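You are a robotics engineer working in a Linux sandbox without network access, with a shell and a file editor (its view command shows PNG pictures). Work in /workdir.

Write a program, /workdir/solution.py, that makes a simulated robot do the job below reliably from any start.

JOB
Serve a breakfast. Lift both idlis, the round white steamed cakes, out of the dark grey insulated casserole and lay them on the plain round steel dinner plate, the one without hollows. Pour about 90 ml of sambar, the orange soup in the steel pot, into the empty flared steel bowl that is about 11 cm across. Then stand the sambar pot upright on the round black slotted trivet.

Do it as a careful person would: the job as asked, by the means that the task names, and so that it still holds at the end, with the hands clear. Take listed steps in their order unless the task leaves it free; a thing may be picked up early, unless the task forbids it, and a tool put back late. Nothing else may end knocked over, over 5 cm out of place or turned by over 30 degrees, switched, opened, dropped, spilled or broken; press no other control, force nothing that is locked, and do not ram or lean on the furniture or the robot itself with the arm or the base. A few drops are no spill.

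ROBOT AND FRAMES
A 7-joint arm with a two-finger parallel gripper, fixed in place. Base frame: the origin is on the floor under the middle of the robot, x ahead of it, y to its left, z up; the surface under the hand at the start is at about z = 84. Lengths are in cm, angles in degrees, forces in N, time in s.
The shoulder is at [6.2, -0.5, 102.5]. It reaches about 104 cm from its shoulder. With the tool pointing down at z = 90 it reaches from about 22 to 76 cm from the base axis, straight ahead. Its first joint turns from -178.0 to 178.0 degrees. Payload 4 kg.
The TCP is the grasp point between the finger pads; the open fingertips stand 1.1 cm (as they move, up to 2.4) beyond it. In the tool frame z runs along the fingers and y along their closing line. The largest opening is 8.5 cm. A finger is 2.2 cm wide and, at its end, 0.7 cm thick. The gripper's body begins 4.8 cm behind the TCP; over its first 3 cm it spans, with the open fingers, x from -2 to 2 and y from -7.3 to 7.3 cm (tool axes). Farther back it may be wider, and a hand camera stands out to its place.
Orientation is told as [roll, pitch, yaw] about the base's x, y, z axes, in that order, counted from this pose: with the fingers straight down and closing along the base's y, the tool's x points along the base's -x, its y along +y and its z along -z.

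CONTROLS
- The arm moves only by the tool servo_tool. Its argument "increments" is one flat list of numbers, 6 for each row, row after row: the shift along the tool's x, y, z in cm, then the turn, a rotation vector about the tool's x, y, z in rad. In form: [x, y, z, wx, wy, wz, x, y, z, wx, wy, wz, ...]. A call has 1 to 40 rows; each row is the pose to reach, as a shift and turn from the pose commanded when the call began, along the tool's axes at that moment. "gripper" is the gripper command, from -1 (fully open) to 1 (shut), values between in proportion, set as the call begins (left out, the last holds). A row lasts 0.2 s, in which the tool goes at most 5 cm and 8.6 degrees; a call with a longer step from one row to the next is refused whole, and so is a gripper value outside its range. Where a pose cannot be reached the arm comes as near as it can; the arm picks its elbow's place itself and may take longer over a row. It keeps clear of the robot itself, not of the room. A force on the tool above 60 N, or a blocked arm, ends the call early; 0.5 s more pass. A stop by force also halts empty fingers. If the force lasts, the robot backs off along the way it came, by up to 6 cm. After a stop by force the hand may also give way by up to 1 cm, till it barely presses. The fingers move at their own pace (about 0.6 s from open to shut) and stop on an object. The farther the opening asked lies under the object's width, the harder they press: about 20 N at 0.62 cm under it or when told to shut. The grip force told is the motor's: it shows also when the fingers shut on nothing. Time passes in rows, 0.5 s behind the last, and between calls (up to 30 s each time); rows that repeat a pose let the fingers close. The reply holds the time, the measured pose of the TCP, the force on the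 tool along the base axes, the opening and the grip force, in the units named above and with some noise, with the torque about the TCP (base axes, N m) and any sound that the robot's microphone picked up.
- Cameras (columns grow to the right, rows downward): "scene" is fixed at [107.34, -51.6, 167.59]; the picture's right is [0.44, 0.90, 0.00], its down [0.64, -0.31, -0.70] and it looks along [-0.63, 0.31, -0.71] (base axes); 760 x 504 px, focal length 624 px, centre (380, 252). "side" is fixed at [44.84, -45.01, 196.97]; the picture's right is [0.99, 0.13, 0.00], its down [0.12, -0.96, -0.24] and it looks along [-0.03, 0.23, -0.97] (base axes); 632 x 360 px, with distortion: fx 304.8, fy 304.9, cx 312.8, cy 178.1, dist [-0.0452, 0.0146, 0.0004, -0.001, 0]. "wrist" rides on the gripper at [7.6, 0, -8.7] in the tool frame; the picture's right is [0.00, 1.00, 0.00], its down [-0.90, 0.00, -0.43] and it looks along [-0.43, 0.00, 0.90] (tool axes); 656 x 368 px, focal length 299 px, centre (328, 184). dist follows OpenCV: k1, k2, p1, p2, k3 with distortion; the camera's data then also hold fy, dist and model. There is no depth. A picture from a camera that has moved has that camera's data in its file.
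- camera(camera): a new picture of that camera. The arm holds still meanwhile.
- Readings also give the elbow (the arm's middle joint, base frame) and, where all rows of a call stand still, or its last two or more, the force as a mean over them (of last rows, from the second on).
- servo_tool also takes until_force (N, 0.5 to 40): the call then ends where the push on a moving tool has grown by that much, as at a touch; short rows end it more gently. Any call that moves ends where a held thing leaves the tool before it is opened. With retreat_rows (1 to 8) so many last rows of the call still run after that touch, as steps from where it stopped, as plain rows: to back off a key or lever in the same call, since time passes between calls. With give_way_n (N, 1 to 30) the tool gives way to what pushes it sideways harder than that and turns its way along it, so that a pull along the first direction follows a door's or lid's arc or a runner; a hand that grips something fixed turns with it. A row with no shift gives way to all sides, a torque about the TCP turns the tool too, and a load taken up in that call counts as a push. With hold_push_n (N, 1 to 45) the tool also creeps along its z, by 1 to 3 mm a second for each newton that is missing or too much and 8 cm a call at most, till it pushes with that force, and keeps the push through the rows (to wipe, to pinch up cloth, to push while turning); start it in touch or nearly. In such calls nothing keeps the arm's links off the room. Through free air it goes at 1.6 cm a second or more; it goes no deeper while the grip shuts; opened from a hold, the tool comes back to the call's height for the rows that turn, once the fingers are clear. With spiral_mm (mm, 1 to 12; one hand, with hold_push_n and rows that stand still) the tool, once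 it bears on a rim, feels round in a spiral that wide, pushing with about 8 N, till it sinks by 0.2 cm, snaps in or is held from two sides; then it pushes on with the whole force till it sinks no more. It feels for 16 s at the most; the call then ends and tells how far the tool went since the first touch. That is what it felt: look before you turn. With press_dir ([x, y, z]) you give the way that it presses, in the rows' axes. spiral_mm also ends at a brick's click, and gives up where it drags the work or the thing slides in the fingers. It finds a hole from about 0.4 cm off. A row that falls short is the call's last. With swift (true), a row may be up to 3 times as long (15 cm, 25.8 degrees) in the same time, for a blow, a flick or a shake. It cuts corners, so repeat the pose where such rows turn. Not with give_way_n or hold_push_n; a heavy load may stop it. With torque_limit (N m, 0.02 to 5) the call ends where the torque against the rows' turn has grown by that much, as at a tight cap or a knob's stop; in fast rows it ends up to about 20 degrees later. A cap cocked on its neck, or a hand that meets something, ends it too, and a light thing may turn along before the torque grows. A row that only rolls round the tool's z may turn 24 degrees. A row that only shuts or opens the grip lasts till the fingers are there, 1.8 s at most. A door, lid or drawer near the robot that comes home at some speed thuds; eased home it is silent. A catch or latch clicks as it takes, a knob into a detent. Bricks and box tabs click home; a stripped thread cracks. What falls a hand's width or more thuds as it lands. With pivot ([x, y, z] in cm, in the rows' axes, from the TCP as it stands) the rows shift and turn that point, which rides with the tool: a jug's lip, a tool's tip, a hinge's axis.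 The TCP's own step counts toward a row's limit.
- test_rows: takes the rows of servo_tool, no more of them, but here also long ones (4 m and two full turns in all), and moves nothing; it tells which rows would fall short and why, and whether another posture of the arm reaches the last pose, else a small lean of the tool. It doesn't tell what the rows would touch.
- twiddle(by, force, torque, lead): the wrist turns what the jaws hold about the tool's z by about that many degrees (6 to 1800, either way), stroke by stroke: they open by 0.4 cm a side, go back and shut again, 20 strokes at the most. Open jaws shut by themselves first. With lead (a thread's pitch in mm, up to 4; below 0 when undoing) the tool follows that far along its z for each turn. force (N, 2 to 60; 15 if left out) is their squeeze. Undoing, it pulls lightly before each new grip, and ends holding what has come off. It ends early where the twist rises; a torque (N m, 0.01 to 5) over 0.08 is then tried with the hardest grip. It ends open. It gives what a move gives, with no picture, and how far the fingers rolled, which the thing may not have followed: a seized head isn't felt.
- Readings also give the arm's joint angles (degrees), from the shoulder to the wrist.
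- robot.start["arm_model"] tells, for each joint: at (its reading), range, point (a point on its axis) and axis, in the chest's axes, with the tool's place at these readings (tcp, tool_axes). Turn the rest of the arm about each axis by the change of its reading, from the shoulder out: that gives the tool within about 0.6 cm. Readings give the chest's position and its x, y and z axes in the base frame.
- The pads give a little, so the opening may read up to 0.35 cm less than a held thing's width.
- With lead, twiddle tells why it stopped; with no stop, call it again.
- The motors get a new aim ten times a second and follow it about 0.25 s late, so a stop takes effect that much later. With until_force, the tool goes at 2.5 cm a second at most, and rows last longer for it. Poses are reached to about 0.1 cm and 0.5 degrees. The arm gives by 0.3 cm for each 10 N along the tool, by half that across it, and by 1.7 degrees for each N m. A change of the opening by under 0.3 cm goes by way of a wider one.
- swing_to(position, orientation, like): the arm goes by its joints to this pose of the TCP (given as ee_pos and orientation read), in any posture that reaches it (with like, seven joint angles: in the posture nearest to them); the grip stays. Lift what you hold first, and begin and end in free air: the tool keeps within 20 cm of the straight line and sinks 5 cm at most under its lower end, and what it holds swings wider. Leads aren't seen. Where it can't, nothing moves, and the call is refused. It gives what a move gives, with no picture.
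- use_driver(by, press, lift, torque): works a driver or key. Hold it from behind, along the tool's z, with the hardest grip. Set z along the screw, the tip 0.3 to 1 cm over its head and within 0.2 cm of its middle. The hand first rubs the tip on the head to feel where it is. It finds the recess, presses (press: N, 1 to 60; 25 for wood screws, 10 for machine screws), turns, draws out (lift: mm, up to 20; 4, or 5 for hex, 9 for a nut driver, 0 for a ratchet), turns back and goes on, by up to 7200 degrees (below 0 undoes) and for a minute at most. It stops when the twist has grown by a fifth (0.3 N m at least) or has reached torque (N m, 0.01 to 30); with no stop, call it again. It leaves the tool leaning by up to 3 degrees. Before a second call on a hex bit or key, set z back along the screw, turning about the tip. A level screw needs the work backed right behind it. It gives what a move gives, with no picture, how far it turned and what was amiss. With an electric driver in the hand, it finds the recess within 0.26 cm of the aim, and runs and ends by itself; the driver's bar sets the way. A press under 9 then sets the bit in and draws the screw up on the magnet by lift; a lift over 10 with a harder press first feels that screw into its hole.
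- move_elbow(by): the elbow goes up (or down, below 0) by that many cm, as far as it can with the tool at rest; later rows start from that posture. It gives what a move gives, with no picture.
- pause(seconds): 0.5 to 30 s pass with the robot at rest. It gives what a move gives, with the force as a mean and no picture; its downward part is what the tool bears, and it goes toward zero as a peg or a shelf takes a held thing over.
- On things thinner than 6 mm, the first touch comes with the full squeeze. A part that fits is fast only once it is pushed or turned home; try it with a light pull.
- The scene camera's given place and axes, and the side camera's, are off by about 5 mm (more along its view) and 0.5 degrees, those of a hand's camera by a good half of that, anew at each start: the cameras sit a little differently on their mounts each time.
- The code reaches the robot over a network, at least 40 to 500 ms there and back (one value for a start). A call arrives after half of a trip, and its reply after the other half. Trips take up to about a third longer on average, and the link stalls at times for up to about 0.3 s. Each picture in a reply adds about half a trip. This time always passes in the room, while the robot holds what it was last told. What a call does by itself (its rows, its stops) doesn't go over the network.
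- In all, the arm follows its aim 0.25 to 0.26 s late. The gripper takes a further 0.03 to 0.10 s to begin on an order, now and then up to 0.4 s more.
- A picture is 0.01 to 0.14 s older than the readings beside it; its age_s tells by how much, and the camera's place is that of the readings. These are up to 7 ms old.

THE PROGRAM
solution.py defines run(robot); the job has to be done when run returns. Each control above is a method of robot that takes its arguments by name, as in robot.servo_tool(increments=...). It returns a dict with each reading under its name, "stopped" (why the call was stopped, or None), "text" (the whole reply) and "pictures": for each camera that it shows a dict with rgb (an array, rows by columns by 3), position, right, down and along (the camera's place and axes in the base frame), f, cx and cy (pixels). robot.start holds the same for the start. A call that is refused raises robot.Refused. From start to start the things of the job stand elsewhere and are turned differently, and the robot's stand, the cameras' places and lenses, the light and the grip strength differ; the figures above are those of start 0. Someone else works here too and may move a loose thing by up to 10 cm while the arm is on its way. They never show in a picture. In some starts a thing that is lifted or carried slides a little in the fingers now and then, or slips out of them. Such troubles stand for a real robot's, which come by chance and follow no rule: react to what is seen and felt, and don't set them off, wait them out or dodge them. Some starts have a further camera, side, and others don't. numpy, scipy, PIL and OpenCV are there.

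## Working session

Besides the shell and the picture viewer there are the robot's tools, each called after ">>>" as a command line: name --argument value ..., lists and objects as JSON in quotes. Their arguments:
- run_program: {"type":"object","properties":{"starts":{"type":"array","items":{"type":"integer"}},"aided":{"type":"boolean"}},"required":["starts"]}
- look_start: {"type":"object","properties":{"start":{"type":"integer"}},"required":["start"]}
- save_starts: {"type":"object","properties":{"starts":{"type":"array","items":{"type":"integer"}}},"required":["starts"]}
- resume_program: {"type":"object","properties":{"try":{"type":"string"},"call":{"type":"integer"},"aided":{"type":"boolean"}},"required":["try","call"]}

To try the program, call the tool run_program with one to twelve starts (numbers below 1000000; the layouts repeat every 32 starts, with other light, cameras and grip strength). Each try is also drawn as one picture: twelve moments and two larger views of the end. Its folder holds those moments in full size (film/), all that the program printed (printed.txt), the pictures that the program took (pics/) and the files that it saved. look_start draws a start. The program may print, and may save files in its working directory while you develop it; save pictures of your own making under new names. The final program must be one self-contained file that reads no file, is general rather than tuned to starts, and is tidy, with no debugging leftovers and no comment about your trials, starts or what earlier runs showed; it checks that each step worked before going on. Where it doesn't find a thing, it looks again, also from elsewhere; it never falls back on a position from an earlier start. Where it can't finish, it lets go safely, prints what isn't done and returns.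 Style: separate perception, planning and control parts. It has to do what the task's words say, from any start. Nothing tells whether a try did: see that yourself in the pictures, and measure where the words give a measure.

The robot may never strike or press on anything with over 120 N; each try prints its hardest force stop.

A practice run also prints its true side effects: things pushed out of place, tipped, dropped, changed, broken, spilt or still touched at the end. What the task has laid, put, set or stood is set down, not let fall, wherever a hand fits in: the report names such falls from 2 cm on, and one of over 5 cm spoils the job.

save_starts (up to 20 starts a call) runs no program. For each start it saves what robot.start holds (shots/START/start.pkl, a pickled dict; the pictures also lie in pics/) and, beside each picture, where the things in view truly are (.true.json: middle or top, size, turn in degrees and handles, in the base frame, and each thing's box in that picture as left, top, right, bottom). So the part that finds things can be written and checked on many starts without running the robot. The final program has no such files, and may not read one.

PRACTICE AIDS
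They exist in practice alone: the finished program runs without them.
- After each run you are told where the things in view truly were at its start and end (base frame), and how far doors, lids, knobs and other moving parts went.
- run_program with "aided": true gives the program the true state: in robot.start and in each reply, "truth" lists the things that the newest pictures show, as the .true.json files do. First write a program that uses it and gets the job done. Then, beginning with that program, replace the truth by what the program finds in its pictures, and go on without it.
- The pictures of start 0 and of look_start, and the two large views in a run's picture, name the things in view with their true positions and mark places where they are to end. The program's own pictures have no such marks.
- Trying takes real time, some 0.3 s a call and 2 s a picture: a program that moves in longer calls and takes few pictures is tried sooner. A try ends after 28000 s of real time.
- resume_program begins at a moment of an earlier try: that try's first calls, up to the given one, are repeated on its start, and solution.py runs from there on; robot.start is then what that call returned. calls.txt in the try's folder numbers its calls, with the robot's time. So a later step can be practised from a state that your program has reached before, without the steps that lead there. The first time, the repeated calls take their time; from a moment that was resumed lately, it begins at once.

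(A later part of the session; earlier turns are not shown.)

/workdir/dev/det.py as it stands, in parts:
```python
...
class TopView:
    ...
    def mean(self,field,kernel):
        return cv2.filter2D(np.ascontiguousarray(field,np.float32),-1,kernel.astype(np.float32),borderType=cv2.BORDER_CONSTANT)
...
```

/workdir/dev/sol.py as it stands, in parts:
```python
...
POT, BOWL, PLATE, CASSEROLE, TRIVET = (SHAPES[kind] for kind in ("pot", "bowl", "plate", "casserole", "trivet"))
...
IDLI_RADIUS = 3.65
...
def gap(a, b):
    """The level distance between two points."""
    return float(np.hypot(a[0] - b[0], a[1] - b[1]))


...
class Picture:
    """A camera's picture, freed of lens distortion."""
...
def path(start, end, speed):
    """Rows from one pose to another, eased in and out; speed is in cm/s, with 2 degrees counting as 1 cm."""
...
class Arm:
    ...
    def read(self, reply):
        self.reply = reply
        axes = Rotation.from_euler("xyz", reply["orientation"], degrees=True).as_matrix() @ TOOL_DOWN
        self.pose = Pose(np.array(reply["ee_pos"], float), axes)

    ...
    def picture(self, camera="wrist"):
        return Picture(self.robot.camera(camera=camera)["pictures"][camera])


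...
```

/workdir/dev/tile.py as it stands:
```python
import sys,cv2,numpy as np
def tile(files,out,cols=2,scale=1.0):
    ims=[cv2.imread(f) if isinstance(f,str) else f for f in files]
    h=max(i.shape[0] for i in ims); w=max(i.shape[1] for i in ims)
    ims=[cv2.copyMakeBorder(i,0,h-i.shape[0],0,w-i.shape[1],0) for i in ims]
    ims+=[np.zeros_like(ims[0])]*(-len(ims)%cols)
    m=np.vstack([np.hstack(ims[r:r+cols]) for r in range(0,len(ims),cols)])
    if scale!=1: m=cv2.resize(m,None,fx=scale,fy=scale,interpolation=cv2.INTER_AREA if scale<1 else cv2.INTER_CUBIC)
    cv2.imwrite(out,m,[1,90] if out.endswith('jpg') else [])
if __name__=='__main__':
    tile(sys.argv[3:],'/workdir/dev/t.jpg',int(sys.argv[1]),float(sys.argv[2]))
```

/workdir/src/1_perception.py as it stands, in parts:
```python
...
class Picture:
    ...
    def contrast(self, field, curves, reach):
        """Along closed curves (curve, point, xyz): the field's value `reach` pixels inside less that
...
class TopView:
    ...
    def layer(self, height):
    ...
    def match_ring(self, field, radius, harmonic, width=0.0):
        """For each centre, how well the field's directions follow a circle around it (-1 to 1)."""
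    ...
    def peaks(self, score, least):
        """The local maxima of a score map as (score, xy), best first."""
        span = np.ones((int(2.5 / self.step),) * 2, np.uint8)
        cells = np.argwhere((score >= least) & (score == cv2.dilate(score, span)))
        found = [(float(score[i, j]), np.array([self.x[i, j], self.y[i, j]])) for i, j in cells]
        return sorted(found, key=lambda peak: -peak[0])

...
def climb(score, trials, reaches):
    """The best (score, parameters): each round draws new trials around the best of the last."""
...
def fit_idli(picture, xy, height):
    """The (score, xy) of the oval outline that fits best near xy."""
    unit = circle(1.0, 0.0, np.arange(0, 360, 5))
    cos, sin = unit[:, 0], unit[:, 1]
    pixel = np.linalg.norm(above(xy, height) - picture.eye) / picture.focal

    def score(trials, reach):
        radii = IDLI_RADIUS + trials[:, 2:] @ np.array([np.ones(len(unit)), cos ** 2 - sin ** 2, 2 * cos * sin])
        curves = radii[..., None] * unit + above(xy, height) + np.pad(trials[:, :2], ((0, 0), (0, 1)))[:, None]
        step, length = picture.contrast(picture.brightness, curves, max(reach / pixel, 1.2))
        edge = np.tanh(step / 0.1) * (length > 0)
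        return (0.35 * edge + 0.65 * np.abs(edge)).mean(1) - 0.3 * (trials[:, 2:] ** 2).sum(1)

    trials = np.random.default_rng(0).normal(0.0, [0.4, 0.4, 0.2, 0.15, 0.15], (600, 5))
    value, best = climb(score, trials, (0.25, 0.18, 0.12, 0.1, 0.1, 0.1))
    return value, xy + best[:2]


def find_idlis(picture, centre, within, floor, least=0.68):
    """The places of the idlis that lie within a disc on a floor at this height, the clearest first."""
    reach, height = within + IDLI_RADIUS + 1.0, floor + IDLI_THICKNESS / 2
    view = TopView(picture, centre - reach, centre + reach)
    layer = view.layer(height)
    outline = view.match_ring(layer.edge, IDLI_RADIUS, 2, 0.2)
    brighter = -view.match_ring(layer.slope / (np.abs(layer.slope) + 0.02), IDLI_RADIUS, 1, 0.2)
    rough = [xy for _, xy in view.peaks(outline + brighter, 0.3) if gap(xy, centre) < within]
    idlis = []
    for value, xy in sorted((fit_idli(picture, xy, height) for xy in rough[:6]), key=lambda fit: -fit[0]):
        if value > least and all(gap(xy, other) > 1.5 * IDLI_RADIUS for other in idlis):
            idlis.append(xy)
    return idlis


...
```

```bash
# ----------------------------------------------------------------------------------------------
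# The job
# ----------------------------------------------------------------------------------------------

def serve_sambar(counter, pot):
    """Pours the serving and stands the pot on the trivet; after a disturbance it looks and goes on."""
    places = counter.places
    counter.look_at("trivet")
    for _ in range(12):
        seen = soup_in_bowl(counter.look_at("bowl"), places["bowl"])
        print("soup seen", seen, "weighed", pot.served)  # DEV
        if abs(seen - pot.served) > 30.0:
            pot.served = seen
        short = pot.served < SERVING_ML - 12.0
        if not short:
            counter.look_at("pot")
            if gap(places["pot"], places["trivet"]) < 3.0:
                return
        try:
            facings = pouring_facings(places) if short else [azimuth(places["pot"]) + 90.0]
            if not facings:
                raise Unfinished("the bowl is out of reach")
            pot.pick_up(facings[0] - azimuth(places["bowl"]) + azimuth(places["pot"]))
            if short:
                pot.pour(facings)
            pot.stand_on_trivet()
        except Disturbed as trouble:
            print(f"Going on after a disturbance: {trouble}.")
            pot.put_down()
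    raise Unfinished("it was disturbed too often")


def run(robot):
    arm = Arm(robot)
    counter = Counter(arm)
    idlis, pot = IdliServer(arm, counter), PotHandler(arm, counter)
    try:
        arm.swing(hand_pose(above(SHOULDER[:2] + 45.0 * heading(-30.0)[:2], 32.0)))
        counter.look_at("plate")
        idlis.serve()
        counter.overlook((counter.places["pot"] + counter.places["bowl"]) / 2 + [8.0, 0.0])
        serve_sambar(counter, pot)
        print("The breakfast is served.")
    except (Unfinished, robot.Refused) as reason:
        pot.put_down()
        print(f"Not done: {reason}.")
    arm.rise()
E
python3 - <<'E'
s=open('/workdir/src/1_perception.py').read()
old=s[s.index("def survey(pictures):"):s.index("def climb(")]
new='''def survey(pictures, known):
    """The places of the round things that these pictures show, none of them on top of a known one."""
    views = [TopView(picture, *COUNTER_AREA) for picture in pictures]
    things = {}
    for kind, shape in SHAPES.items():
        least = 0.42 if len(shape.rings) > 1 else 0.6
        found = [hit for hit in (find_in_view(kind, view, {**known, **things}, least) for view in views) if hit]
        if found:
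            things[kind] = max(found, key=lambda hit: hit[0])[1]
    return things


'''
s=s.replace(old,new); open('/workdir/src/1_perception.py','w').write(s)
s=open('/workdir/src/3_control.py').read()
s=s.replace("survey([Picture(start[camera]) for camera in self.fixed_cameras])","survey([Picture(start[camera]) for camera in self.fixed_cameras], {})")
s=s.replace("self.places = {**survey(pictures, self.places), **self.places}","self.places.update({**survey(pictures, self.places), **self.places})")
open('/workdir/src/3_control.py','w').write(s)
E
cat > dev/hook.py <<'E'


# ---- development logging (never part of the final file)
import pickle as _pickle, sys as _sys, traceback as _tb
_LOG = []
_plain_run = run
def _truth(rep):
    t = rep.get("truth") or []
    return t if isinstance(t, list) else t["things"]
class _Spy:
    def __init__(s, robot):
        s.r = robot; s.start = robot.start; s.Refused = robot.Refused; s.last = robot.start; s.n = 0; s.known = {}
    def __getattr__(s, name):
        def call(**k):
            s.n += 1
            f = _sys._getframe(1); chain = []
            while f and f.f_code.co_name != "run":
                chain.append(f.f_code.co_name); f = f.f_back
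            where = "<".join(c for c in chain if c not in ("follow", "<listcomp>"))
            try: rep = getattr(s.r, name)(**k)
            except s.Refused as e:
                print(f"#{s.n} {name} {where} REFUSED {e}"); raise
            if name == "camera":
                _LOG.append((where, k["camera"], rep, s.last)); print(f"#{s.n} pic{len(_LOG)-1} {k['camera']} {where}")
            elif name == "test_rows": print(f"#{s.n} test_rows {rep['text'][:200]!r}")
            else:
                s.last = rep
                print(f"#{s.n} t{rep['time_s']} {where} {rep['ee_pos']} {rep['orientation']} F{rep.get('mean force', rep['ft_force'])[2]} w{rep['gripper_width']} g{rep['finger_force']} q{[round(q) for q in rep['joint angles']]}", "STOP " + rep["stopped"][:90] if rep["stopped"] else "")
            for t in _truth(rep):
                if t["name"] in ("idli", "sambar pot"): continue
                key = t["name"] + ("c" if "centre" in t else "t"); p = t.get("centre", t.get("top"))
                if key in s.known and gap(s.known[key], p) > 0.5: print("   TRUTH MOVED", key, s.known[key], p)
                s.known[key] = p
            s.truth = _truth(rep) or getattr(s, "truth", [])
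            return rep
        return call
def _wrap(owner, name, show):
    inner = getattr(owner, name) if not isinstance(owner, dict) else owner[name]
    def outer(*a, **k):
        out = inner(*a, **k); show(out, *a); return out
    owner.__setitem__(name, outer) if isinstance(owner, dict) else setattr(owner, name, outer)
_NAMES = {"pot": "sambar pot", "bowl": "flared coffee bowl", "plate": "steel plate", "trivet": "trivet", "casserole": "insulated casserole"}
def _true(name): return [t for t in getattr(_SPY, "truth", []) if t["name"] == name]
def _show_near(out, kind, pic, guess, within, *a):
    t = _true(_NAMES[kind])
    print("    near", kind, within, a[1:], out and (round(out[0], 2), out[1].round(2).tolist(), "err", (out[1] - t[0].get("centre", t[0].get("top"))[:2]).round(2).tolist() if t else None))
def _show_idlis(out, *a):
    T = [np.array(t["centre"]) for t in _true("idli")]
    print("    idlis", [xy.round(2).tolist() for xy in out], "true", [t.tolist() for t in T])
def _show_hold(out, pot):
    t = _true("sambar pot")
    print("    hold", out, pot.slip.round(2), "tilt", round(pot.pose.tilt, 1), *(["true tilt", t[0]["tilt"], "err", (pot.pose.place([0, 0, 5.45]) - t[0]["centre"]).round(1)] if t else []))
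def run(robot):
    global _SPY
    _SPY = _Spy(robot)
    _wrap(globals(), "find_near", _show_near); _wrap(globals(), "find_idlis", _show_idlis); _wrap(PotHandler, "check_hold", _show_hold)
    _wrap(globals(), "survey", lambda out, *a: print("    survey", {k: v.round(1).tolist() for k, v in out.items()}))
    _wrap(globals(), "fit_held_pot", lambda out, *a: print("    fit", round(out[0]), out[1].round(2)))
    import io, contextlib
    buf = io.StringIO()
    with contextlib.redirect_stdout(buf):
        try: _plain_run(_SPY)
        except Exception: print("CRASH", _tb.format_exc())
    text = buf.getvalue(); open("trace.txt", "w").write(text)
    _pickle.dump(_LOG, open("log.pkl", "wb"))
    print("\n".join(l[:160] for l in text.splitlines() if not l.startswith(("#", "    ", "tilt")) or "REFUSED" in l)[-900:])
E
cat > dev/build.sh <<'E'
#!/bin/bash
cd /workdir; cat src/[0-9]_*.py > dev/sol.py
if [ "$1" = dev ]; then cat dev/sol.py dev/hook.py > solution.py; else grep -v '# DEV$' dev/sol.py > solution.py; fi
python3 -m py_compile solution.py
E
dev/build.sh dev
cat > dev/b3.py <<'E'
import sys; sys.path.insert(0,'/workdir/dev')
from sol import *; from data import starts; import time,pickle
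for i,(s,T) in enumerate(starts()):
    P={k:np.array(T[k],float) for k in ('pot','bowl','plate','trivet','casserole','mould')}; P['wide bowl']=T['water']
    I=sorted(map(np.array,T['idli']),key=lambda xy:gap(xy,SHOULDER)); t0=time.time()
    def d(p): 
        if p is None: return None
        c=coordinates(p); return (round(c[3]),round(p.tilt))
    s1=spot_on_plate(P['plate'],[]); s2=spot_on_plate(P['plate'],[s1])
    F=pouring_facings(P)
    lift=[round(pouring_pose(P,F[0],t).place(POT_HULL)[:,2].min()-84,1) for t in (0,30,53)] if F else None
    print(i,d(idli_hand_pose(I[0],P,I[1:])),d(idli_hand_pose(I[1],P,[])),d(idli_hand_pose(s1,P,[])),d(idli_hand_pose(s2,P,[s1])),[round(f-azimuth(P['bowl'])) for f in F[:4]],len(F),lift,
      round(standing_facing(P['pot'],0,P,azimuth(P['pot'])+85)-azimuth(P['pot'])),round(standing_facing(P['trivet'],1.8,P,azimuth(P['trivet'])+90)-azimuth(P['trivet'])),[round(viewpoint(above(P[k],SHAPES[k].height),max(22,2.6*SHAPES[k].radius)).tilt) for k in ('pot','bowl','plate','trivet','casserole')],round(time.time()-t0,1))
L=pickle.load(open('/workdir/runs/014_start1/log.pkl','rb')); print(soup_in_bowl(Picture(L[14][2]['pictures']['wrist']),np.array([41.4,45.3])))
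E
python3 dev/b3.py
```

```text
0 (-50, 0) (-20, 12) (0, 3) (0, 0) [85, 80, 75, 90] 11 [np.float64(2.5), np.float64(2.5), np.float64(2.5)] 90 90 [22, 22, 22, 22, 30] 0.6
1 (-50, 0) (90, 0) (0, 0) (0, 0) [85, 80, 75, 70] 10 [np.float64(2.5), np.float64(2.5), np.float64(2.5)] 90 90 [22, 22, 22, 22, 22] 0.8
2 (-50, 0) (90, 0) (0, 0) (0, 0) [85, 80, 75, 70] 9 [np.float64(6.9), np.float64(2.5), np.float64(2.5)] 90 90 [22, 22, 22, 8, 22] 0.8
3 (-50, 0) (90, 0) (0, 0) (0, 0) [85, 80, 75, 90] 17 [np.float64(2.5), np.float64(2.5), np.float64(2.5)] 90 90 [22, 22, 22, 22, 22] 0.8
4 (-50, 0) (-20, 12) (0, 0) (0, 0) [85, 80, 75, 70] 9 [np.float64(2.5), np.float64(2.5), np.float64(2.5)] 90 90 [22, 22, 22, 22, 30] 0.7
5 (-40, 0) (90, 0) (0, 0) (0, 0) [85, 80, 75, 70] 14 [np.float64(2.5), np.float64(2.5), np.float64(2.5)] 100 90 [8, 22, 22, 15, 22] 0.8
6 (-50, 0) (90, 0) (0, 0) (0, 0) [85, 80, 75, 70] 9 [np.float64(2.5), np.float64(2.5), np.float64(2.5)] 90 90 [15, 22, 22, 15, 22] 0.8
7 (-50, 0) (90, 0) (0, 3) (0, 0) [85, 80, 75, 90] 12 [np.float64(2.5), np.float64(2.5), np.float64(2.5)] 90 90 [22, 22, 22, 15, 22] 0.7
8 (-50, 0) (90, 0) (0, 0) (0, 0) [85, 80, 75, 90] 15 [np.float64(2.5), np.float64(2.5), np.float64(2.5)] 90 90 [22, 22, 22, 15, 22] 0.8
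9 (-50, 0) (90, 0) (0, 0) (0, 0) [85, 80, 75, 70] 13 [np.float64(2.5), np.float64(2.5), np.float64(2.5)] 90 90 [15, 22, 22, 8, 22] 0.8
10 (-50, 0) (90, 0) (0, 0) (0, 0) [55, 50, 65, 60] 10 [np.float64(6.9), np.float64(5.4), np.float64(5.3)] 90 90 [22, 22, 22, 15, 22] 0.8
11 (-50, 0) (90, 0) (0, 0) (0, 0) [85, 80, 75, 70] 17 [np.float64(2.5), np.float64(2.5), np.float64(2.5)] 90 90 [8, 22, 22, 15, 22] 0.8
12 (-50, 0) (-20, 12) (0, 0) (0, 0) [85, 80, 75, 90] 9 [np.float64(2.5), np.float64(2.5), np.float64(2.5)] 90 90 [22, 22, 22, 15, 30] 0.5
13 (-50, 0) (90, 0) (0, 0) (0, 0) [85, 80, 90, 75] 19 [np.float64(2.5), np.float64(2.5), np.float64(2.5)] 90 90 [22, 22, 22, 22, 22] 0.6
14 (-60, 3) (-20, 12) (0, 0) (0, 0) [85, 80, 90, 75] 19 [np.float64(2.5), np.float64(2.5), np.float64(2.5)] 90 90 [22, 22, 22, 22, 30] 0.5
15 (-40, 0) (110, 5) (0, 0) (0, 0) [85, 80, 75, 90] 10 [np.float64(2.5), np.float64(2.5), np.float64(2.5)] 90 90 [22, 22, 22, 22, 30] 0.5
16 (-50, 0) (90, 0) (0, 0) (0, 0) [85, 80, 75, 70] 16 [np.float64(2.5), np.float64(2.5), np.float64(2.5)] 90 90 [22, 22, 22, 15, 22] 0.8
17 (-50, 0) (-20, 12) (0, 0) (0, 0) [85, 80, 75, 70] 11 [np.float64(2.5), np.float64(2.5), np.float64(2.5)] 90 90 [22, 22, 22, 22, 30] 0.7
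18 (-50, 0) (90, 0) (0, 0) (0, 0) [85, 80, 75, 70] 11 [np.float64(2.5), np.float64(2.5), np.float64(2.5)] 90 90 [15, 22, 22, 15, 22] 0.8
19 (-50, 0) (100, 5) (0, 0) (0, 0) [80, 75, 70, 65] 5 [np.float64(6.9), np.float64(3.4), np.float64(2.5)] 90 90 [22, 22, 22, 22, 30] 0.8
20 (-40, 0) (90, 0) (0, 0) (0, 0) [85, 80, 75, 90] 17 [np.float64(2.5), np.float64(2.5), np.float64(2.5)] 90 90 [8, 15, 22, 8, 22] 0.8
21 (-40, 0) (90, 0) (0, 0) (0, 0) [85, 80, 75, 70] 12 [np.float64(2.5), np.float64(2.5), np.float64(2.5)] 90 90 [22, 22, 22, 22, 22] 0.8
22 (-50, 0) (90, 0) (0, 0) (0, 0) [55, 50, 85, 80] 11 [np.float64(2.5), np.float64(2.5), np.float64(2.5)] 90 90 [15, 22, 22, 15, 22] 0.7
23 (-50, 0) (100, 5) (0, 0) (0, 0) [80, 75] 2 [np.float64(6.9), np.float64(2.5), np.float64(2.5)] 90 90 [22, 22, 22, 22, 30] 0.7
24 (-50, 0) (90, 0) (0, 0) (0, 0) [85, 80, 75, 70] 14 [np.float64(2.5), np.float64(2.5), np.float64(2.5)] 90 90 [22, 22, 22, 15, 22] 0.9
25 (-40, 0) (110, 5) (0, 6) (0, 0) [85, 80, 75, 90] 19 [np.float64(2.5), np.float64(2.5), np.float64(2.5)] 90 90 [22, 22, 22, 22, 30] 0.7
26 (-40, 0) (110, 5) (0, 0) (0, 0) [85, 80, 75, 70] 13 [np.float64(2.5), np.float64(2.5), np.float64(2.5)] 90 90 [22, 22, 22, 15, 30] 0.8
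27 (-40, 0) (90, 0) (0, 0) (0, 0) [85, 80, 75, 90] 16 [np.float64(2.5), np.float64(2.5), np.float64(2.5)] 90 90 [15, 22, 22, 22, 22] 0.8
28 (-50, 0) (90, 0) (0, 0) (0, 0) [85, 80, 75, 70] 9 [np.float64(2.5), np.float64(2.5), np.float64(2.5)] 90 90 [22, 22, 22, 22, 22] 0.8
29 (-50, 0) (90, 0) (0, 3) (0, 0) [85, 90, 95, 80] 10 [np.float64(6.9), np.float64(3.4), np.float64(2.5)] 90 90 [15, 22, 22, 15, 22] 0.5
30 (-50, 0) (90, 0) (0, 0) (0, 0) [85, 80, 75, 70] 9 [np.float64(2.5), np.float64(2.5), np.float64(2.5)] 90 90 [22, 22, 22, 15, 22] 0.6
31 (-50, 0) (-20, 12) (0, 3) (0, 0) [85, 80, 75, 70] 12 [np.float64(2.5), np.float64(2.5), np.float64(2.5)] 90 90 [22, 22, 22, 22, 30] 0.5
140.25094460681996
```

>>> run_program --starts '[0]' --aided true

```text
start 0: the program ran to its end; ended at 402 s after 159 calls; force stops 0; side effects: none; picture: runs/015_start0/film.png
truly, at the start (base frame, cm): idli middle [70.9, -24.6, 86.5]; steel plate top [41.4, -58.0, 84.1], turned 86.0 degrees; idli middle [70.7, -33.5, 86.5]; sambar pot middle [49.9, 4.3, 89.4], turned 94.0 degrees; flared coffee bowl middle [51.5, 31.7, 86.7], turned 25.0 degrees; trivet top [37.1, -19.6, 85.8], turned 5.0 degrees
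truly, at the end (base frame, cm): idli middle [43.9, -61.7, 85.6]; steel plate top [41.4, -58.0, 84.1], turned 86.0 degrees; idli middle [43.5, -60.4, 87.8]; sambar pot middle [49.9, 4.3, 89.4], turned 94.0 degrees; flared coffee bowl middle [51.5, 31.7, 86.7], turned 25.0 degrees; trivet top [37.1, -19.6, 85.8], turned 5.0 degrees; steel plate middle [41.4, -58.0, 85.1], turned 86.0 degrees; insulated casserole middle [70.7, -29.2, 89.5], turned -90.0 degrees; trivet middle [37.1, -19.6, 84.9], turned 5.0 degrees; casserole lid middle [71.5, -73.0, 86.9], turned -90.0 degrees
Not done: only 0 of them could be seen on the plate.
```

```bash
cd /workdir; cut -c1-200 runs/015_start0/trace.txt | head -75; cat > dev/pics.py <<'E'
import pickle,sys,cv2,glob
sys.path.insert(0,'/workdir/dev')
from tile import tile
# usage: pics.py cols scale run:idx,idx run:a-b ...
ims=[]
for a in sys.argv[3:]:
    r,ix=a.split(':'); d=glob.glob(f'/workdir/runs/{r}*')[0] if not glob.glob(f'/workdir/runs/{r}') else f'/workdir/runs/{r}'
    L=pickle.load(open(d+'/log.pkl','rb')); I=[]
    for p in ix.split(','):
        I+= list(range(int(p.split('-')[0]),min(int(p.split('-')[1])+1,len(L)))) if '-' in p else [int(p)]
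    for i in I:
        t,c,rep,m=L[i]; im=rep['pictures'][c]['rgb'][:,:,::-1].copy()
        cv2.putText(im,f"{r} {i} {t[8:50]}",(5,20),0,.6,(0,255,0),2); ims.append(im)
tile(ims,'/workdir/dev/t.jpg',int(sys.argv[1]),float(sys.argv[2]))
E
python3 dev/pics.py 4 .7 015:0-15
```

```text
    survey {'pot': [50.3, 3.5], 'trivet': [36.8, -19.8], 'casserole': [70.3, -29.2], 'plate': [41.9, -57.7], 'mould': [74.9, -2.2], 'bowl': [52.1, 31.1]}
#1 t17.1 swing [44.97, -22.49, 116.0] [-0.1, 0.0, 149.9] F-0.1 w8.52 g0.1 q[-30, 19, 0, 62, 0, 99, 0] 
#2 t21.7 move<travel<look_at [41.0, -56.2, 108.29] [0.1, 22.1, 122.0] F-0.05 w8.52 g0.1 q[-53, 33, 10, 58, -7, 67, 4] 
#3 pic0 wrist picture<look_at
    near plate 13.0 (0.0,) (0.91, [41.37, -57.92], 'err', [-0.03, 0.08])
#4 t27.3 move<travel<look_at<idlis_in<serve [65.6, -27.09, 121.01] [0.0, 29.8, 155.6] F0.07 w8.52 g0.1 q[-24, 28, 2, 47, -1, 75, 1] 
#5 pic1 wrist picture<look_at<idlis_in<serve
    near casserole 13.0 (0.0,) (0.85, [70.72, -29.18], 'err', [0.02, -0.08])
    idlis [[70.72, -24.74], [70.55, -33.74]] true [[70.9, -24.6, 86.5], [70.7, -33.5, 86.5]]
#6 t29.9 grip<pick<serve [65.6, -27.09, 121.01] [0.0, 29.8, 155.6] F-0.02 w8.52 g0.0 q[-24, 28, 2, 47, -1, 75, 1] 
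#7 t33.2 move<travel<pick<serve [70.79, -24.73, 99.95] [-4.0, 4.9, 118.9] F-0.2 w8.52 g0.0 q[-20, 56, 5, 25, -4, 92, -39] 
#8 pic2 wrist picture<pick<serve
    idlis [[70.63, -24.63]] true [[70.9, -24.6, 86.5], [70.7, -33.5, 86.5]]
#9 t39.5 move<feel<pick<serve [70.58, -24.62, 91.71] [0.3, -0.2, 119.0] F0.21 w8.52 g0.1 q[-20, 64, 5, 22, -5, 94, -39] 
#10 pic3 wrist picture<pick<serve
    idlis [[70.6, -24.54]] true [[70.9, -24.6, 86.5], [70.7, -33.5, 86.5]]
#11 t43.7 move<feel<pick<serve [70.58, -24.48, 87.39] [0.0, 0.2, 119.0] F-0.17 w8.52 g0.1 q[-20, 64, 5, 32, -5, 85, -39] 
#12 t45.5 grip<pick<serve [70.57, -24.51, 87.37] [-0.4, -0.1, 119.0] F-0.05 w4.83 g1.5 q[-20, 64, 5, 32, -5, 85, -38] 
#13 t49.0 move<rise<pick<serve [70.66, -24.46, 99.97] [-3.1, 3.7, 119.0] F-0.3 w4.78 g1.3 q[-20, 58, 6, 21, -5, 96, -39] 
#14 t55.9 move<lay<serve [43.73, -61.7, 99.78] [-0.4, 11.1, 121.6] F-0.57 w4.78 g0.9 q[-58, 57, 5, 25, -5, 88, 2] 
#15 pic4 wrist picture<lay<serve
    near plate 13.0 (0.0,) (0.64, [41.32, -57.96], 'err', [-0.08, 0.04])
#16 t60.1 move<lay<serve [43.62, -61.7, 90.5] [0.0, 5.3, 121.4] F-0.09 w4.78 g0.7 q[-58, 64, 5, 24, -5, 86, 1] 
#17 t63.7 move<feel<lay<serve [43.69, -61.66, 86.6] [-0.2, 2.7, 121.4] F0.43 w4.78 g0.9 q[-58, 69, 5, 20, -5, 88, 1] 
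#18 t65.3 grip<lay<serve [43.69, -61.66, 86.61] [-0.2, 2.7, 121.3] F0.18 w8.0 g0.0 q[-58, 69, 5, 20, -5, 88, 1] 
#19 t69.0 move<rise<serve [43.78, -61.62, 99.98] [-0.2, 10.7, 121.3] F-0.09 w8.05 g0.1 q[-58, 58, 5, 22, -5, 89, 1] 
#20 t71.2 move<travel<look_at<idlis_in<serve [40.34, -56.38, 108.26] [0.3, 22.0, 121.4] F0.16 w8.02 g0.3 q[-56, 33, 5, 58, -3, 67, 2] 
#21 pic5 wrist picture<look_at<idlis_in<serve
    near plate 13.0 (0.0,) (0.9, [41.37, -58.02], 'err', [-0.03, -0.02])
    idlis [] true [[43.9, -62.0, 85.6], [70.7, -33.5, 86.5]]
#22 t75.7 move<travel<idlis_in<serve [39.57, -57.43, 103.06] [0.0, 22.1, 161.3] F-0.45 w8.02 g0.1 q[-72, 40, -10, 55, -10, 69, 49] 
#23 pic6 wrist picture<idlis_in<serve
    idlis [] true [[43.9, -62.0, 85.6], [70.7, -33.5, 86.5]]
#24 t81.1 move<travel<idlis_in<serve [41.7, -56.14, 103.16] [-0.2, 21.8, 81.6] F0.01 w8.02 g0.0 q[-40, 40, 23, 56, 0, 69, -42] 
#25 pic7 wrist picture<idlis_in<serve
    idlis [] true [[43.9, -62.0, 85.6], [70.7, -33.5, 86.5]]
#26 t86.8 move<travel<look_at<idlis_in<serve [66.12, -27.1, 120.89] [-0.1, 29.9, 155.3] F0.03 w8.02 g0.0 q[-24, 29, 0, 46, 0, 75, 0] 
#27 pic8 wrist picture<look_at<idlis_in<serve
    near casserole 13.0 (0.0,) (0.83, [70.62, -29.13], 'err', [-0.08, -0.03])
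    idlis [[70.55, -33.77]] true [[43.9, -62.0, 85.6], [70.7, -33.5, 86.5]]
#28 t91.0 move<travel<idlis_in<serve [68.72, -29.7, 104.18] [0.1, 21.7, -164.1] F0.06 w8.02 g0.1 q[-37, 46, -13, 43, -6, 76, 46] 
#29 pic9 wrist picture<idlis_in<serve
    idlis [[70.67, -33.74]] true [[43.9, -62.0, 85.6], [70.7, -33.5, 86.5]]
#30 t96.5 move<travel<idlis_in<serve [69.74, -27.36, 104.1] [0.1, 21.9, 116.0] F-0.08 w8.02 g0.2 q[-10, 45, 18, 45, 2, 76, -43] 
#31 pic10 wrist picture<idlis_in<serve
    idlis [[70.57, -33.64]] true [[43.9, -62.0, 85.6], [70.7, -33.5, 86.5]]
#32 t99.1 grip<pick<serve [69.74, -27.36, 104.11] [0.1, 21.9, 116.0] F-0.02 w8.54 g0.0 q[-10, 45, 18, 45, 2, 76, -43] 
#33 t101.0 move<travel<pick<serve [70.58, -33.73, 100.11] [-0.3, 16.1, 122.1] F-0.04 w8.54 g0.2 q[-21, 54, 13, 31, -3, 81, -31] 
#34 pic11 wrist picture<pick<serve
    idlis [[70.59, -33.65]] true [[43.9, -62.0, 85.6], [70.7, -33.5, 86.5]]
#35 t107.6 move<feel<pick<serve [70.57, -33.61, 91.59] [0.0, 16.2, 122.5] F0.18 w8.54 g0.1 q[-19, 55, 13, 45, -2, 67, -31] 
#36 pic12 wrist picture<pick<serve
    idlis [[70.57, -33.58]] true [[43.9, -62.0, 85.6], [70.7, -33.5, 86.5]]
#37 t111.8 move<feel<pick<serve [70.52, -33.59, 87.33] [0.0, 16.2, 122.5] F0.04 w8.54 g0.0 q[-19, 57, 13, 49, -2, 61, -32] 
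#38 t113.5 grip<pick<serve [70.61, -33.49, 87.54] [0.0, 15.9, 122.6] F2.14 w4.86 g1.5 q[-19, 57, 13, 49, -3, 62, -31] 
#39 t117.1 move<rise<pick<serve [70.55, -33.59, 99.84] [0.0, 16.0, 122.6] F-0.45 w4.81 g0.8 q[-21, 54, 13, 31, -3, 81, -30] 
#40 t123.0 move<lay<serve [43.66, -61.75, 100.03] [0.3, 10.9, 121.5] F-0.3 w4.81 g1.2 q[-57, 57, 9, 23, -8, 89, 2] 
#41 pic13 wrist picture<lay<serve
    near plate 13.0 (0.0,) (0.65, [41.33, -57.98], 'err', [-0.07, 0.02])
#42 t127.2 move<lay<serve [43.69, -61.76, 90.61] [-0.1, 5.3, 121.5] F-0.43 w4.81 g1.2 q[-57, 65, 9, 24, -8, 87, 2] 
#43 t130.3 move<feel<lay<serve [43.69, -61.82, 87.46] [0.0, 3.4, 120.8] F3.3 w4.83 g2.0 q[-57, 68, 9, 21, -8, 87, 1] STOP stopped in row 11: the force on the tool changed by as much as was asked; the 
#44 t132.2 grip<lay<serve [43.7, -61.82, 87.28] [-0.1, 2.7, 121.3] F1.05 w8.04 g0.1 q[-58, 70, 9, 18, -8, 90, 2] 
#45 t135.8 move<rise<serve [43.71, -61.77, 99.94] [-0.1, 10.4, 121.4] F0.07 w8.04 g0.2 q[-57, 58, 9, 20, -8, 91, 2] 
#46 t138.0 move<travel<look_at<idlis_in<serve [40.48, -56.39, 108.2] [0.1, 22.3, 121.1] F-0.08 w8.04 g0.0 q[-54, 33, 9, 59, -6, 66, 3] 
#47 pic14 wrist picture<look_at<idlis_in<serve
    near plate 13.0 (0.0,) (0.91, [41.33, -57.98], 'err', [-0.07, 0.02])
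    idlis [] true [[43.9, -61.7, 85.6], [43.5, -60.4, 87.8]]
#48 t142.4 move<travel<idlis_in<serve [39.4, -57.29, 103.15] [-0.3, 22.3, 161.4] F-0.09 w8.04 g0.1 q[-71, 40, -7, 56, -13, 70, 50] 
#49 pic15 wrist picture<idlis_in<serve
    idlis [] true [[43.9, -61.7, 85.6], [43.5, -60.4, 87.8]]
#50 t147.8 move<travel<idlis_in<serve [41.64, -56.1, 103.18] [0.1, 22.3, 81.2] F-0.07 w8.04 g0.1 q[-38, 41, 27, 57, -2, 69, -42] 
#51 pic16 wrist picture<idlis_in<serve
    idlis [] true [[43.9, -61.7, 85.6], [43.5, -60.4, 87.8]]
#52 t153.5 move<travel<look_at<idlis_in<serve [66.0, -27.0, 120.91] [0.0, 29.7, 155.8] F0.36 w8.04 g0.0 q[-22, 28, 5, 46, -3, 76, 2] 
#53 pic17 wrist picture<look_at<idlis_in<serve
```

View /workdir/dev/t.jpg

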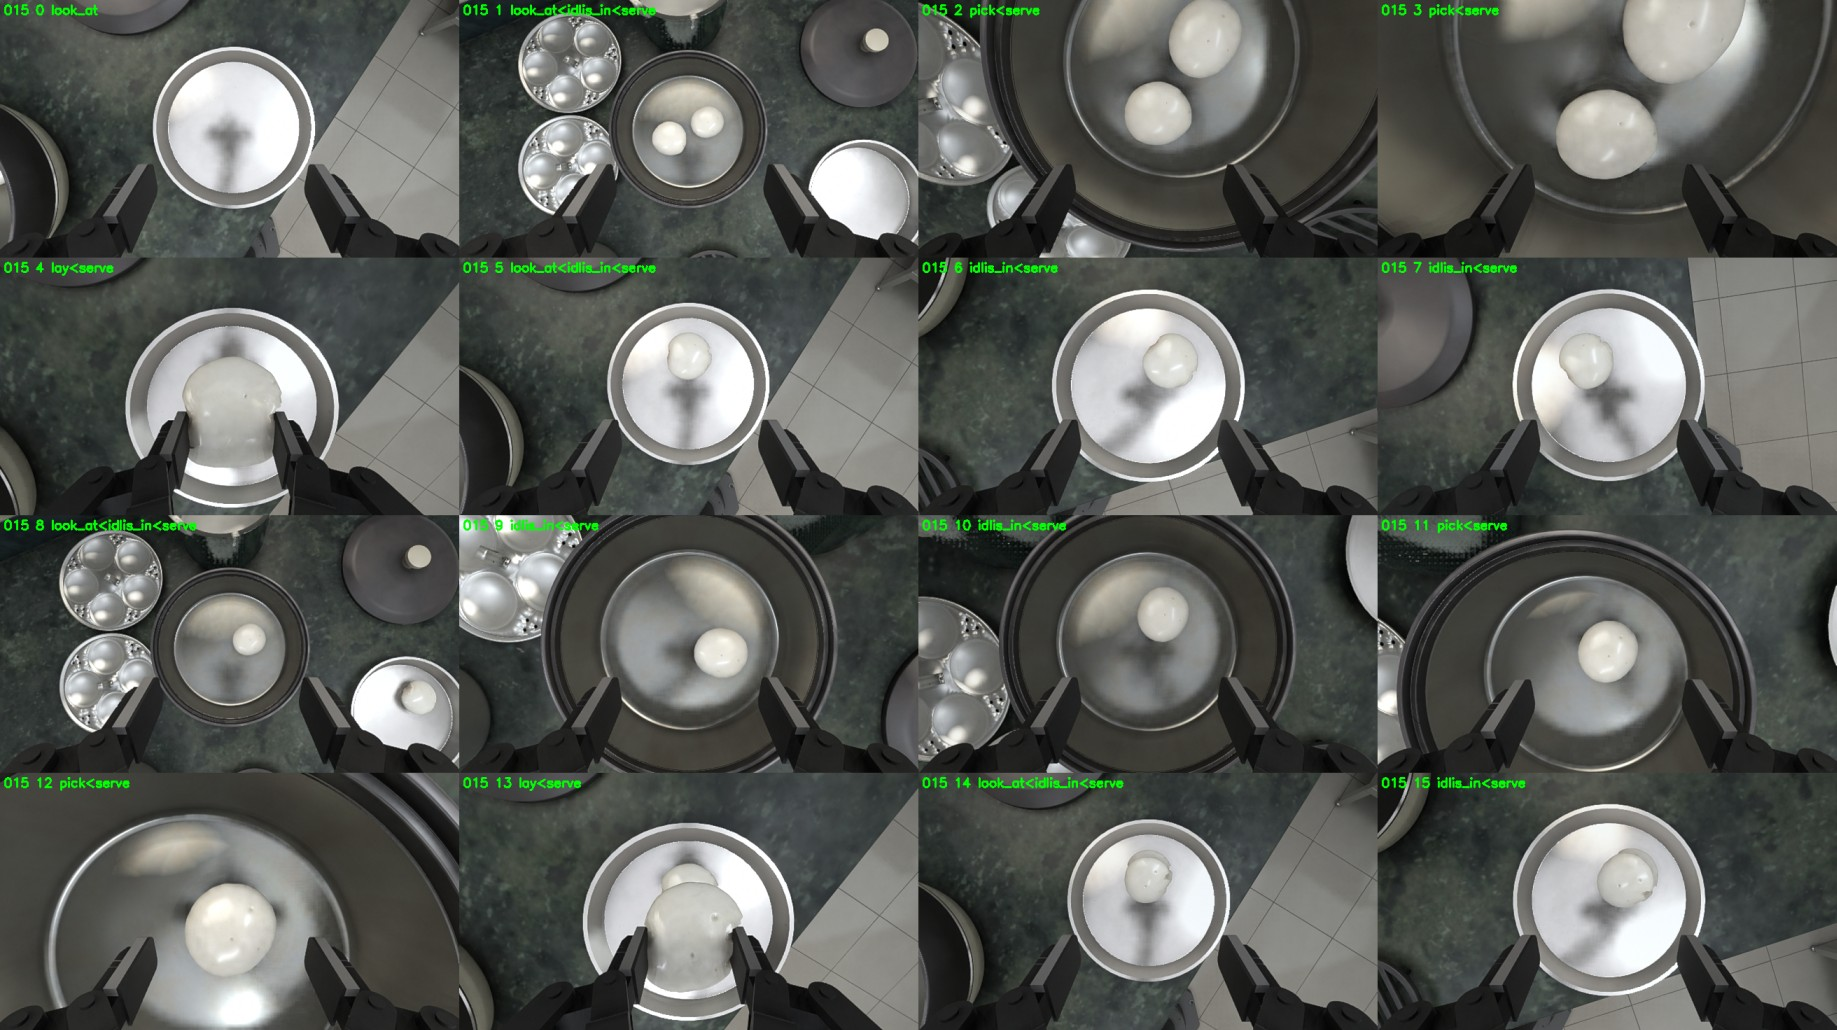

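```bash
cd /workdir; python3 - <<'E'
import sys; sys.path.insert(0,'dev')
from sol import *; import pickle
from tile import tile
L=pickle.load(open('runs/015_start0/log.pkl','rb')); L2=pickle.load(open('runs/004_start0/log.pkl','rb')); L3=pickle.load(open('runs/007_start22/log.pkl','rb'))
ims=[]
for rep,(x,y) in [(L[6][2],(328,160)),(L[7][2],(328,160)),(L[1][2],(328,180)),(L[12][2],(328,200)),(L2[4][2],(190,190)),(L3[6][2],(300,220))]:
    p=Picture(rep['pictures']['wrist']); s=np.s_[y-110:y+110,x-130:x+130]
    r=p.redness[s]; r=np.clip(128+(r-np.median(r))*700,0,255).astype(np.uint8)
    ims.append(np.vstack([rep['pictures']['wrist']['rgb'][s][:,:,::-1],cv2.cvtColor(r,8)]))
tile(ims,'dev/t.jpg',6,1.25)
E
```

```text
(no output)
```

View /workdir/dev/t.jpg

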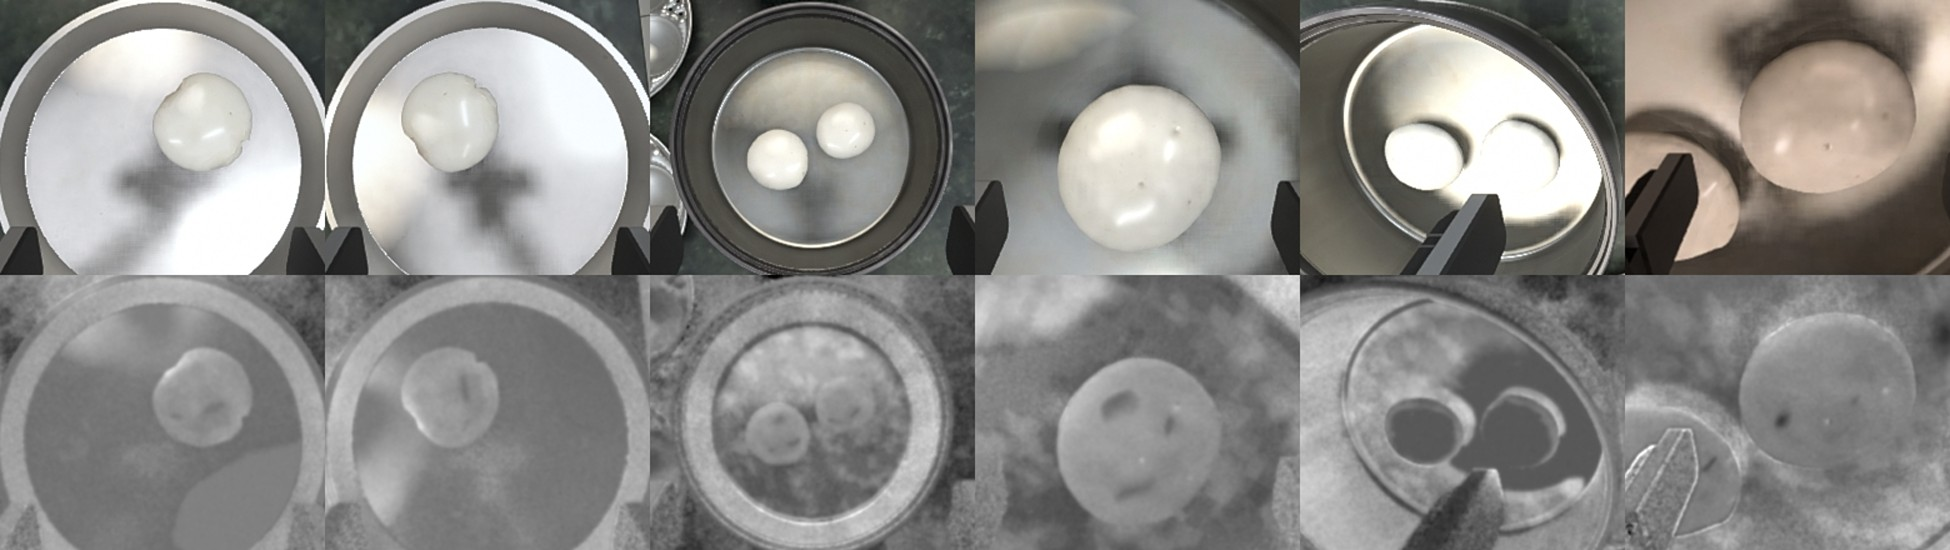

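```bash
cd /workdir; python3 - <<'E'
s=open('src/1_perception.py').read()
old=s[s.index("        step, length = picture.contrast(picture.brightness, curves, max(reach / pixel, 1.2))"):s.index("    return value, xy + best[:2]")]
new='''        brighter, length = picture.contrast(picture.brightness, curves, max(reach / pixel, 1.2))
        creamier, _ = picture.contrast(picture.redness, curves, max(reach / pixel, 1.2))
        brighter, creamier = brighter / 0.1 * (length > 0), creamier / 0.04 * (length > 0)
        edge = np.tanh(np.abs(brighter) + np.maximum(creamier, 0.0)).mean(1)
        one_sided = np.maximum(np.tanh(brighter).mean(1), np.tanh(creamier).mean(1))
        return 0.65 * edge + 0.35 * one_sided - 0.3 * (trials[:, 2:] ** 2).sum(1)

    trials = np.random.default_rng(0).normal(0.0, [0.4, 0.4, 0.2, 0.15, 0.15], (600, 5))
    value, best = climb(score, trials, (0.3, 0.25, 0.2, 0.17, 0.17, 0.17))
'''
s=s.replace(old,new)
s=s.replace("brighter = -view.match_ring(layer.slope / (np.abs(layer.slope) + 0.02), IDLI_RADIUS, 1, 0.2)","one_sided = np.abs(view.match_ring(layer.slope / (np.abs(layer.slope) + 0.02), IDLI_RADIUS, 1, 0.2))")
s=s.replace("view.peaks(outline + brighter, 0.3)","view.peaks(outline + 0.5 * one_sided, 0.12)").replace("rough[:6]","rough[:8]")
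open('src/1_perception.py','w').write(s)
E
dev/build.sh dev; cat > dev/b2.py <<'E'
import sys,glob; sys.path.insert(0,'/workdir/dev')
import sol; from sol import *; import pickle,time
inner=sol.fit_idli; seen={}
def fi(*a):
    v,xy=inner(*a); seen[tuple(xy)]=v; return v,xy
sol.fit_idli=fi
def test(r,idx=None):
    L=pickle.load(open(glob.glob(f'/workdir/runs/{r}*')[0]+'/log.pkl','rb'))
    for i in idx or range(len(L)):
        t,c,rep,m=L[i]
        if idx is None and not ('idlis_in' in t and c=='wrist'): continue
        pic=Picture(rep['pictures'][c]); T=[np.array(x['centre'][:2]) for x in rep['truth'] if x['name']=='idli']
        ves=[(np.array(x.get('centre',x.get('top'))[:2]),x['name']) for x in rep['truth'] if x['name'] in('steel plate','insulated casserole')]
        ves=[v for v in ves if gap(v[0],m['ee_pos'])<18] or [(np.mean(T,0),'c')]
        sh=PLATE if ves[0][1]=='steel plate' else CASSEROLE
        f=find_idlis(pic,ves[0][0],sh.hollow-2,sh.floor,0.1)
        print(r,i,ves[0][1][:5],sum(gap(t,ves[0][0])<11 for t in T),[(round(seen[tuple(xy)],2),round(min([gap(xy,t) for t in T]+[99]),1)) for xy in f[:3]])
if len(sys.argv)>1:
    for r in sys.argv[1:]: test(r)
else:
    test('004',[4]); test('007',[0,1,5,6,8]); test('015',[1,2,3,5,6,7,8,9,10,11,12,14,15,16,17,18,19])
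E
python3 dev/b2.py
```

```text
004 4 insul 2 [(0.92, 0.3), (0.62, 6.2), (0.58, 0.5)]
007 0 insul 2 [(0.99, 0.1), (0.62, 0.4), (0.51, 7.2)]
007 1 insul 2 [(0.98, 0.1), (0.55, 6.2), (0.52, 7.5)]
007 5 insul 2 [(0.96, 0.4), (0.94, 0.4), (0.61, 6.9)]
007 6 insul 2 [(0.91, 0.3), (0.84, 0.9), (0.66, 5.9)]
007 8 insul 2 [(0.91, 0.3), (0.83, 0.3), (0.57, 7.6)]
015 1 insul 2 [(1.0, 0.2), (0.95, 0.3), (0.55, 7.9)]
015 2 insul 2 [(1.0, 0.3), (0.88, 0.1), (0.58, 6.9)]
015 3 insul 2 [(0.99, 0.3), (0.56, 3.7), (0.54, 6.7)]
015 5 steel 1 [(0.85, 0.2), (0.47, 11.3), (0.44, 11.6)]
015 6 steel 1 [(0.87, 0.1), (0.48, 9.2), (0.45, 6.5)]
015 7 steel 1 [(0.84, 0.1), (0.52, 6.5), (0.5, 10.5)]
015 8 insul 1 [(0.96, 0.3), (0.53, 10.1), (0.46, 13.2)]
015 9 insul 1 [(0.98, 0.3), (0.61, 10.8), (0.57, 7.6)]
015 10 insul 1 [(0.98, 0.2), (0.59, 9.5), (0.57, 11.1)]
015 11 insul 1 [(0.99, 0.2), (0.51, 7.5), (0.5, 7.1)]
015 12 insul 1 [(0.97, 0.1), (0.62, 5.9), (0.57, 11.1)]
015 14 steel 2 [(0.8, 0.4), (0.47, 9.8), (0.46, 10.4)]
015 15 steel 2 [(0.83, 0.4), (0.48, 8.8), (0.45, 10.2)]
015 16 steel 2 [(0.79, 0.4), (0.5, 8.9), (0.44, 10.3)]
015 17 insul 0 [(0.52, 48.4), (0.46, 34.6), (0.45, 44.8)]
015 18 insul 0 [(0.62, 48.9), (0.56, 34.7), (0.51, 42.5)]
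015 19 insul 0 [(0.59, 47.6), (0.57, 46.6), (0.54, 37.6)]
```

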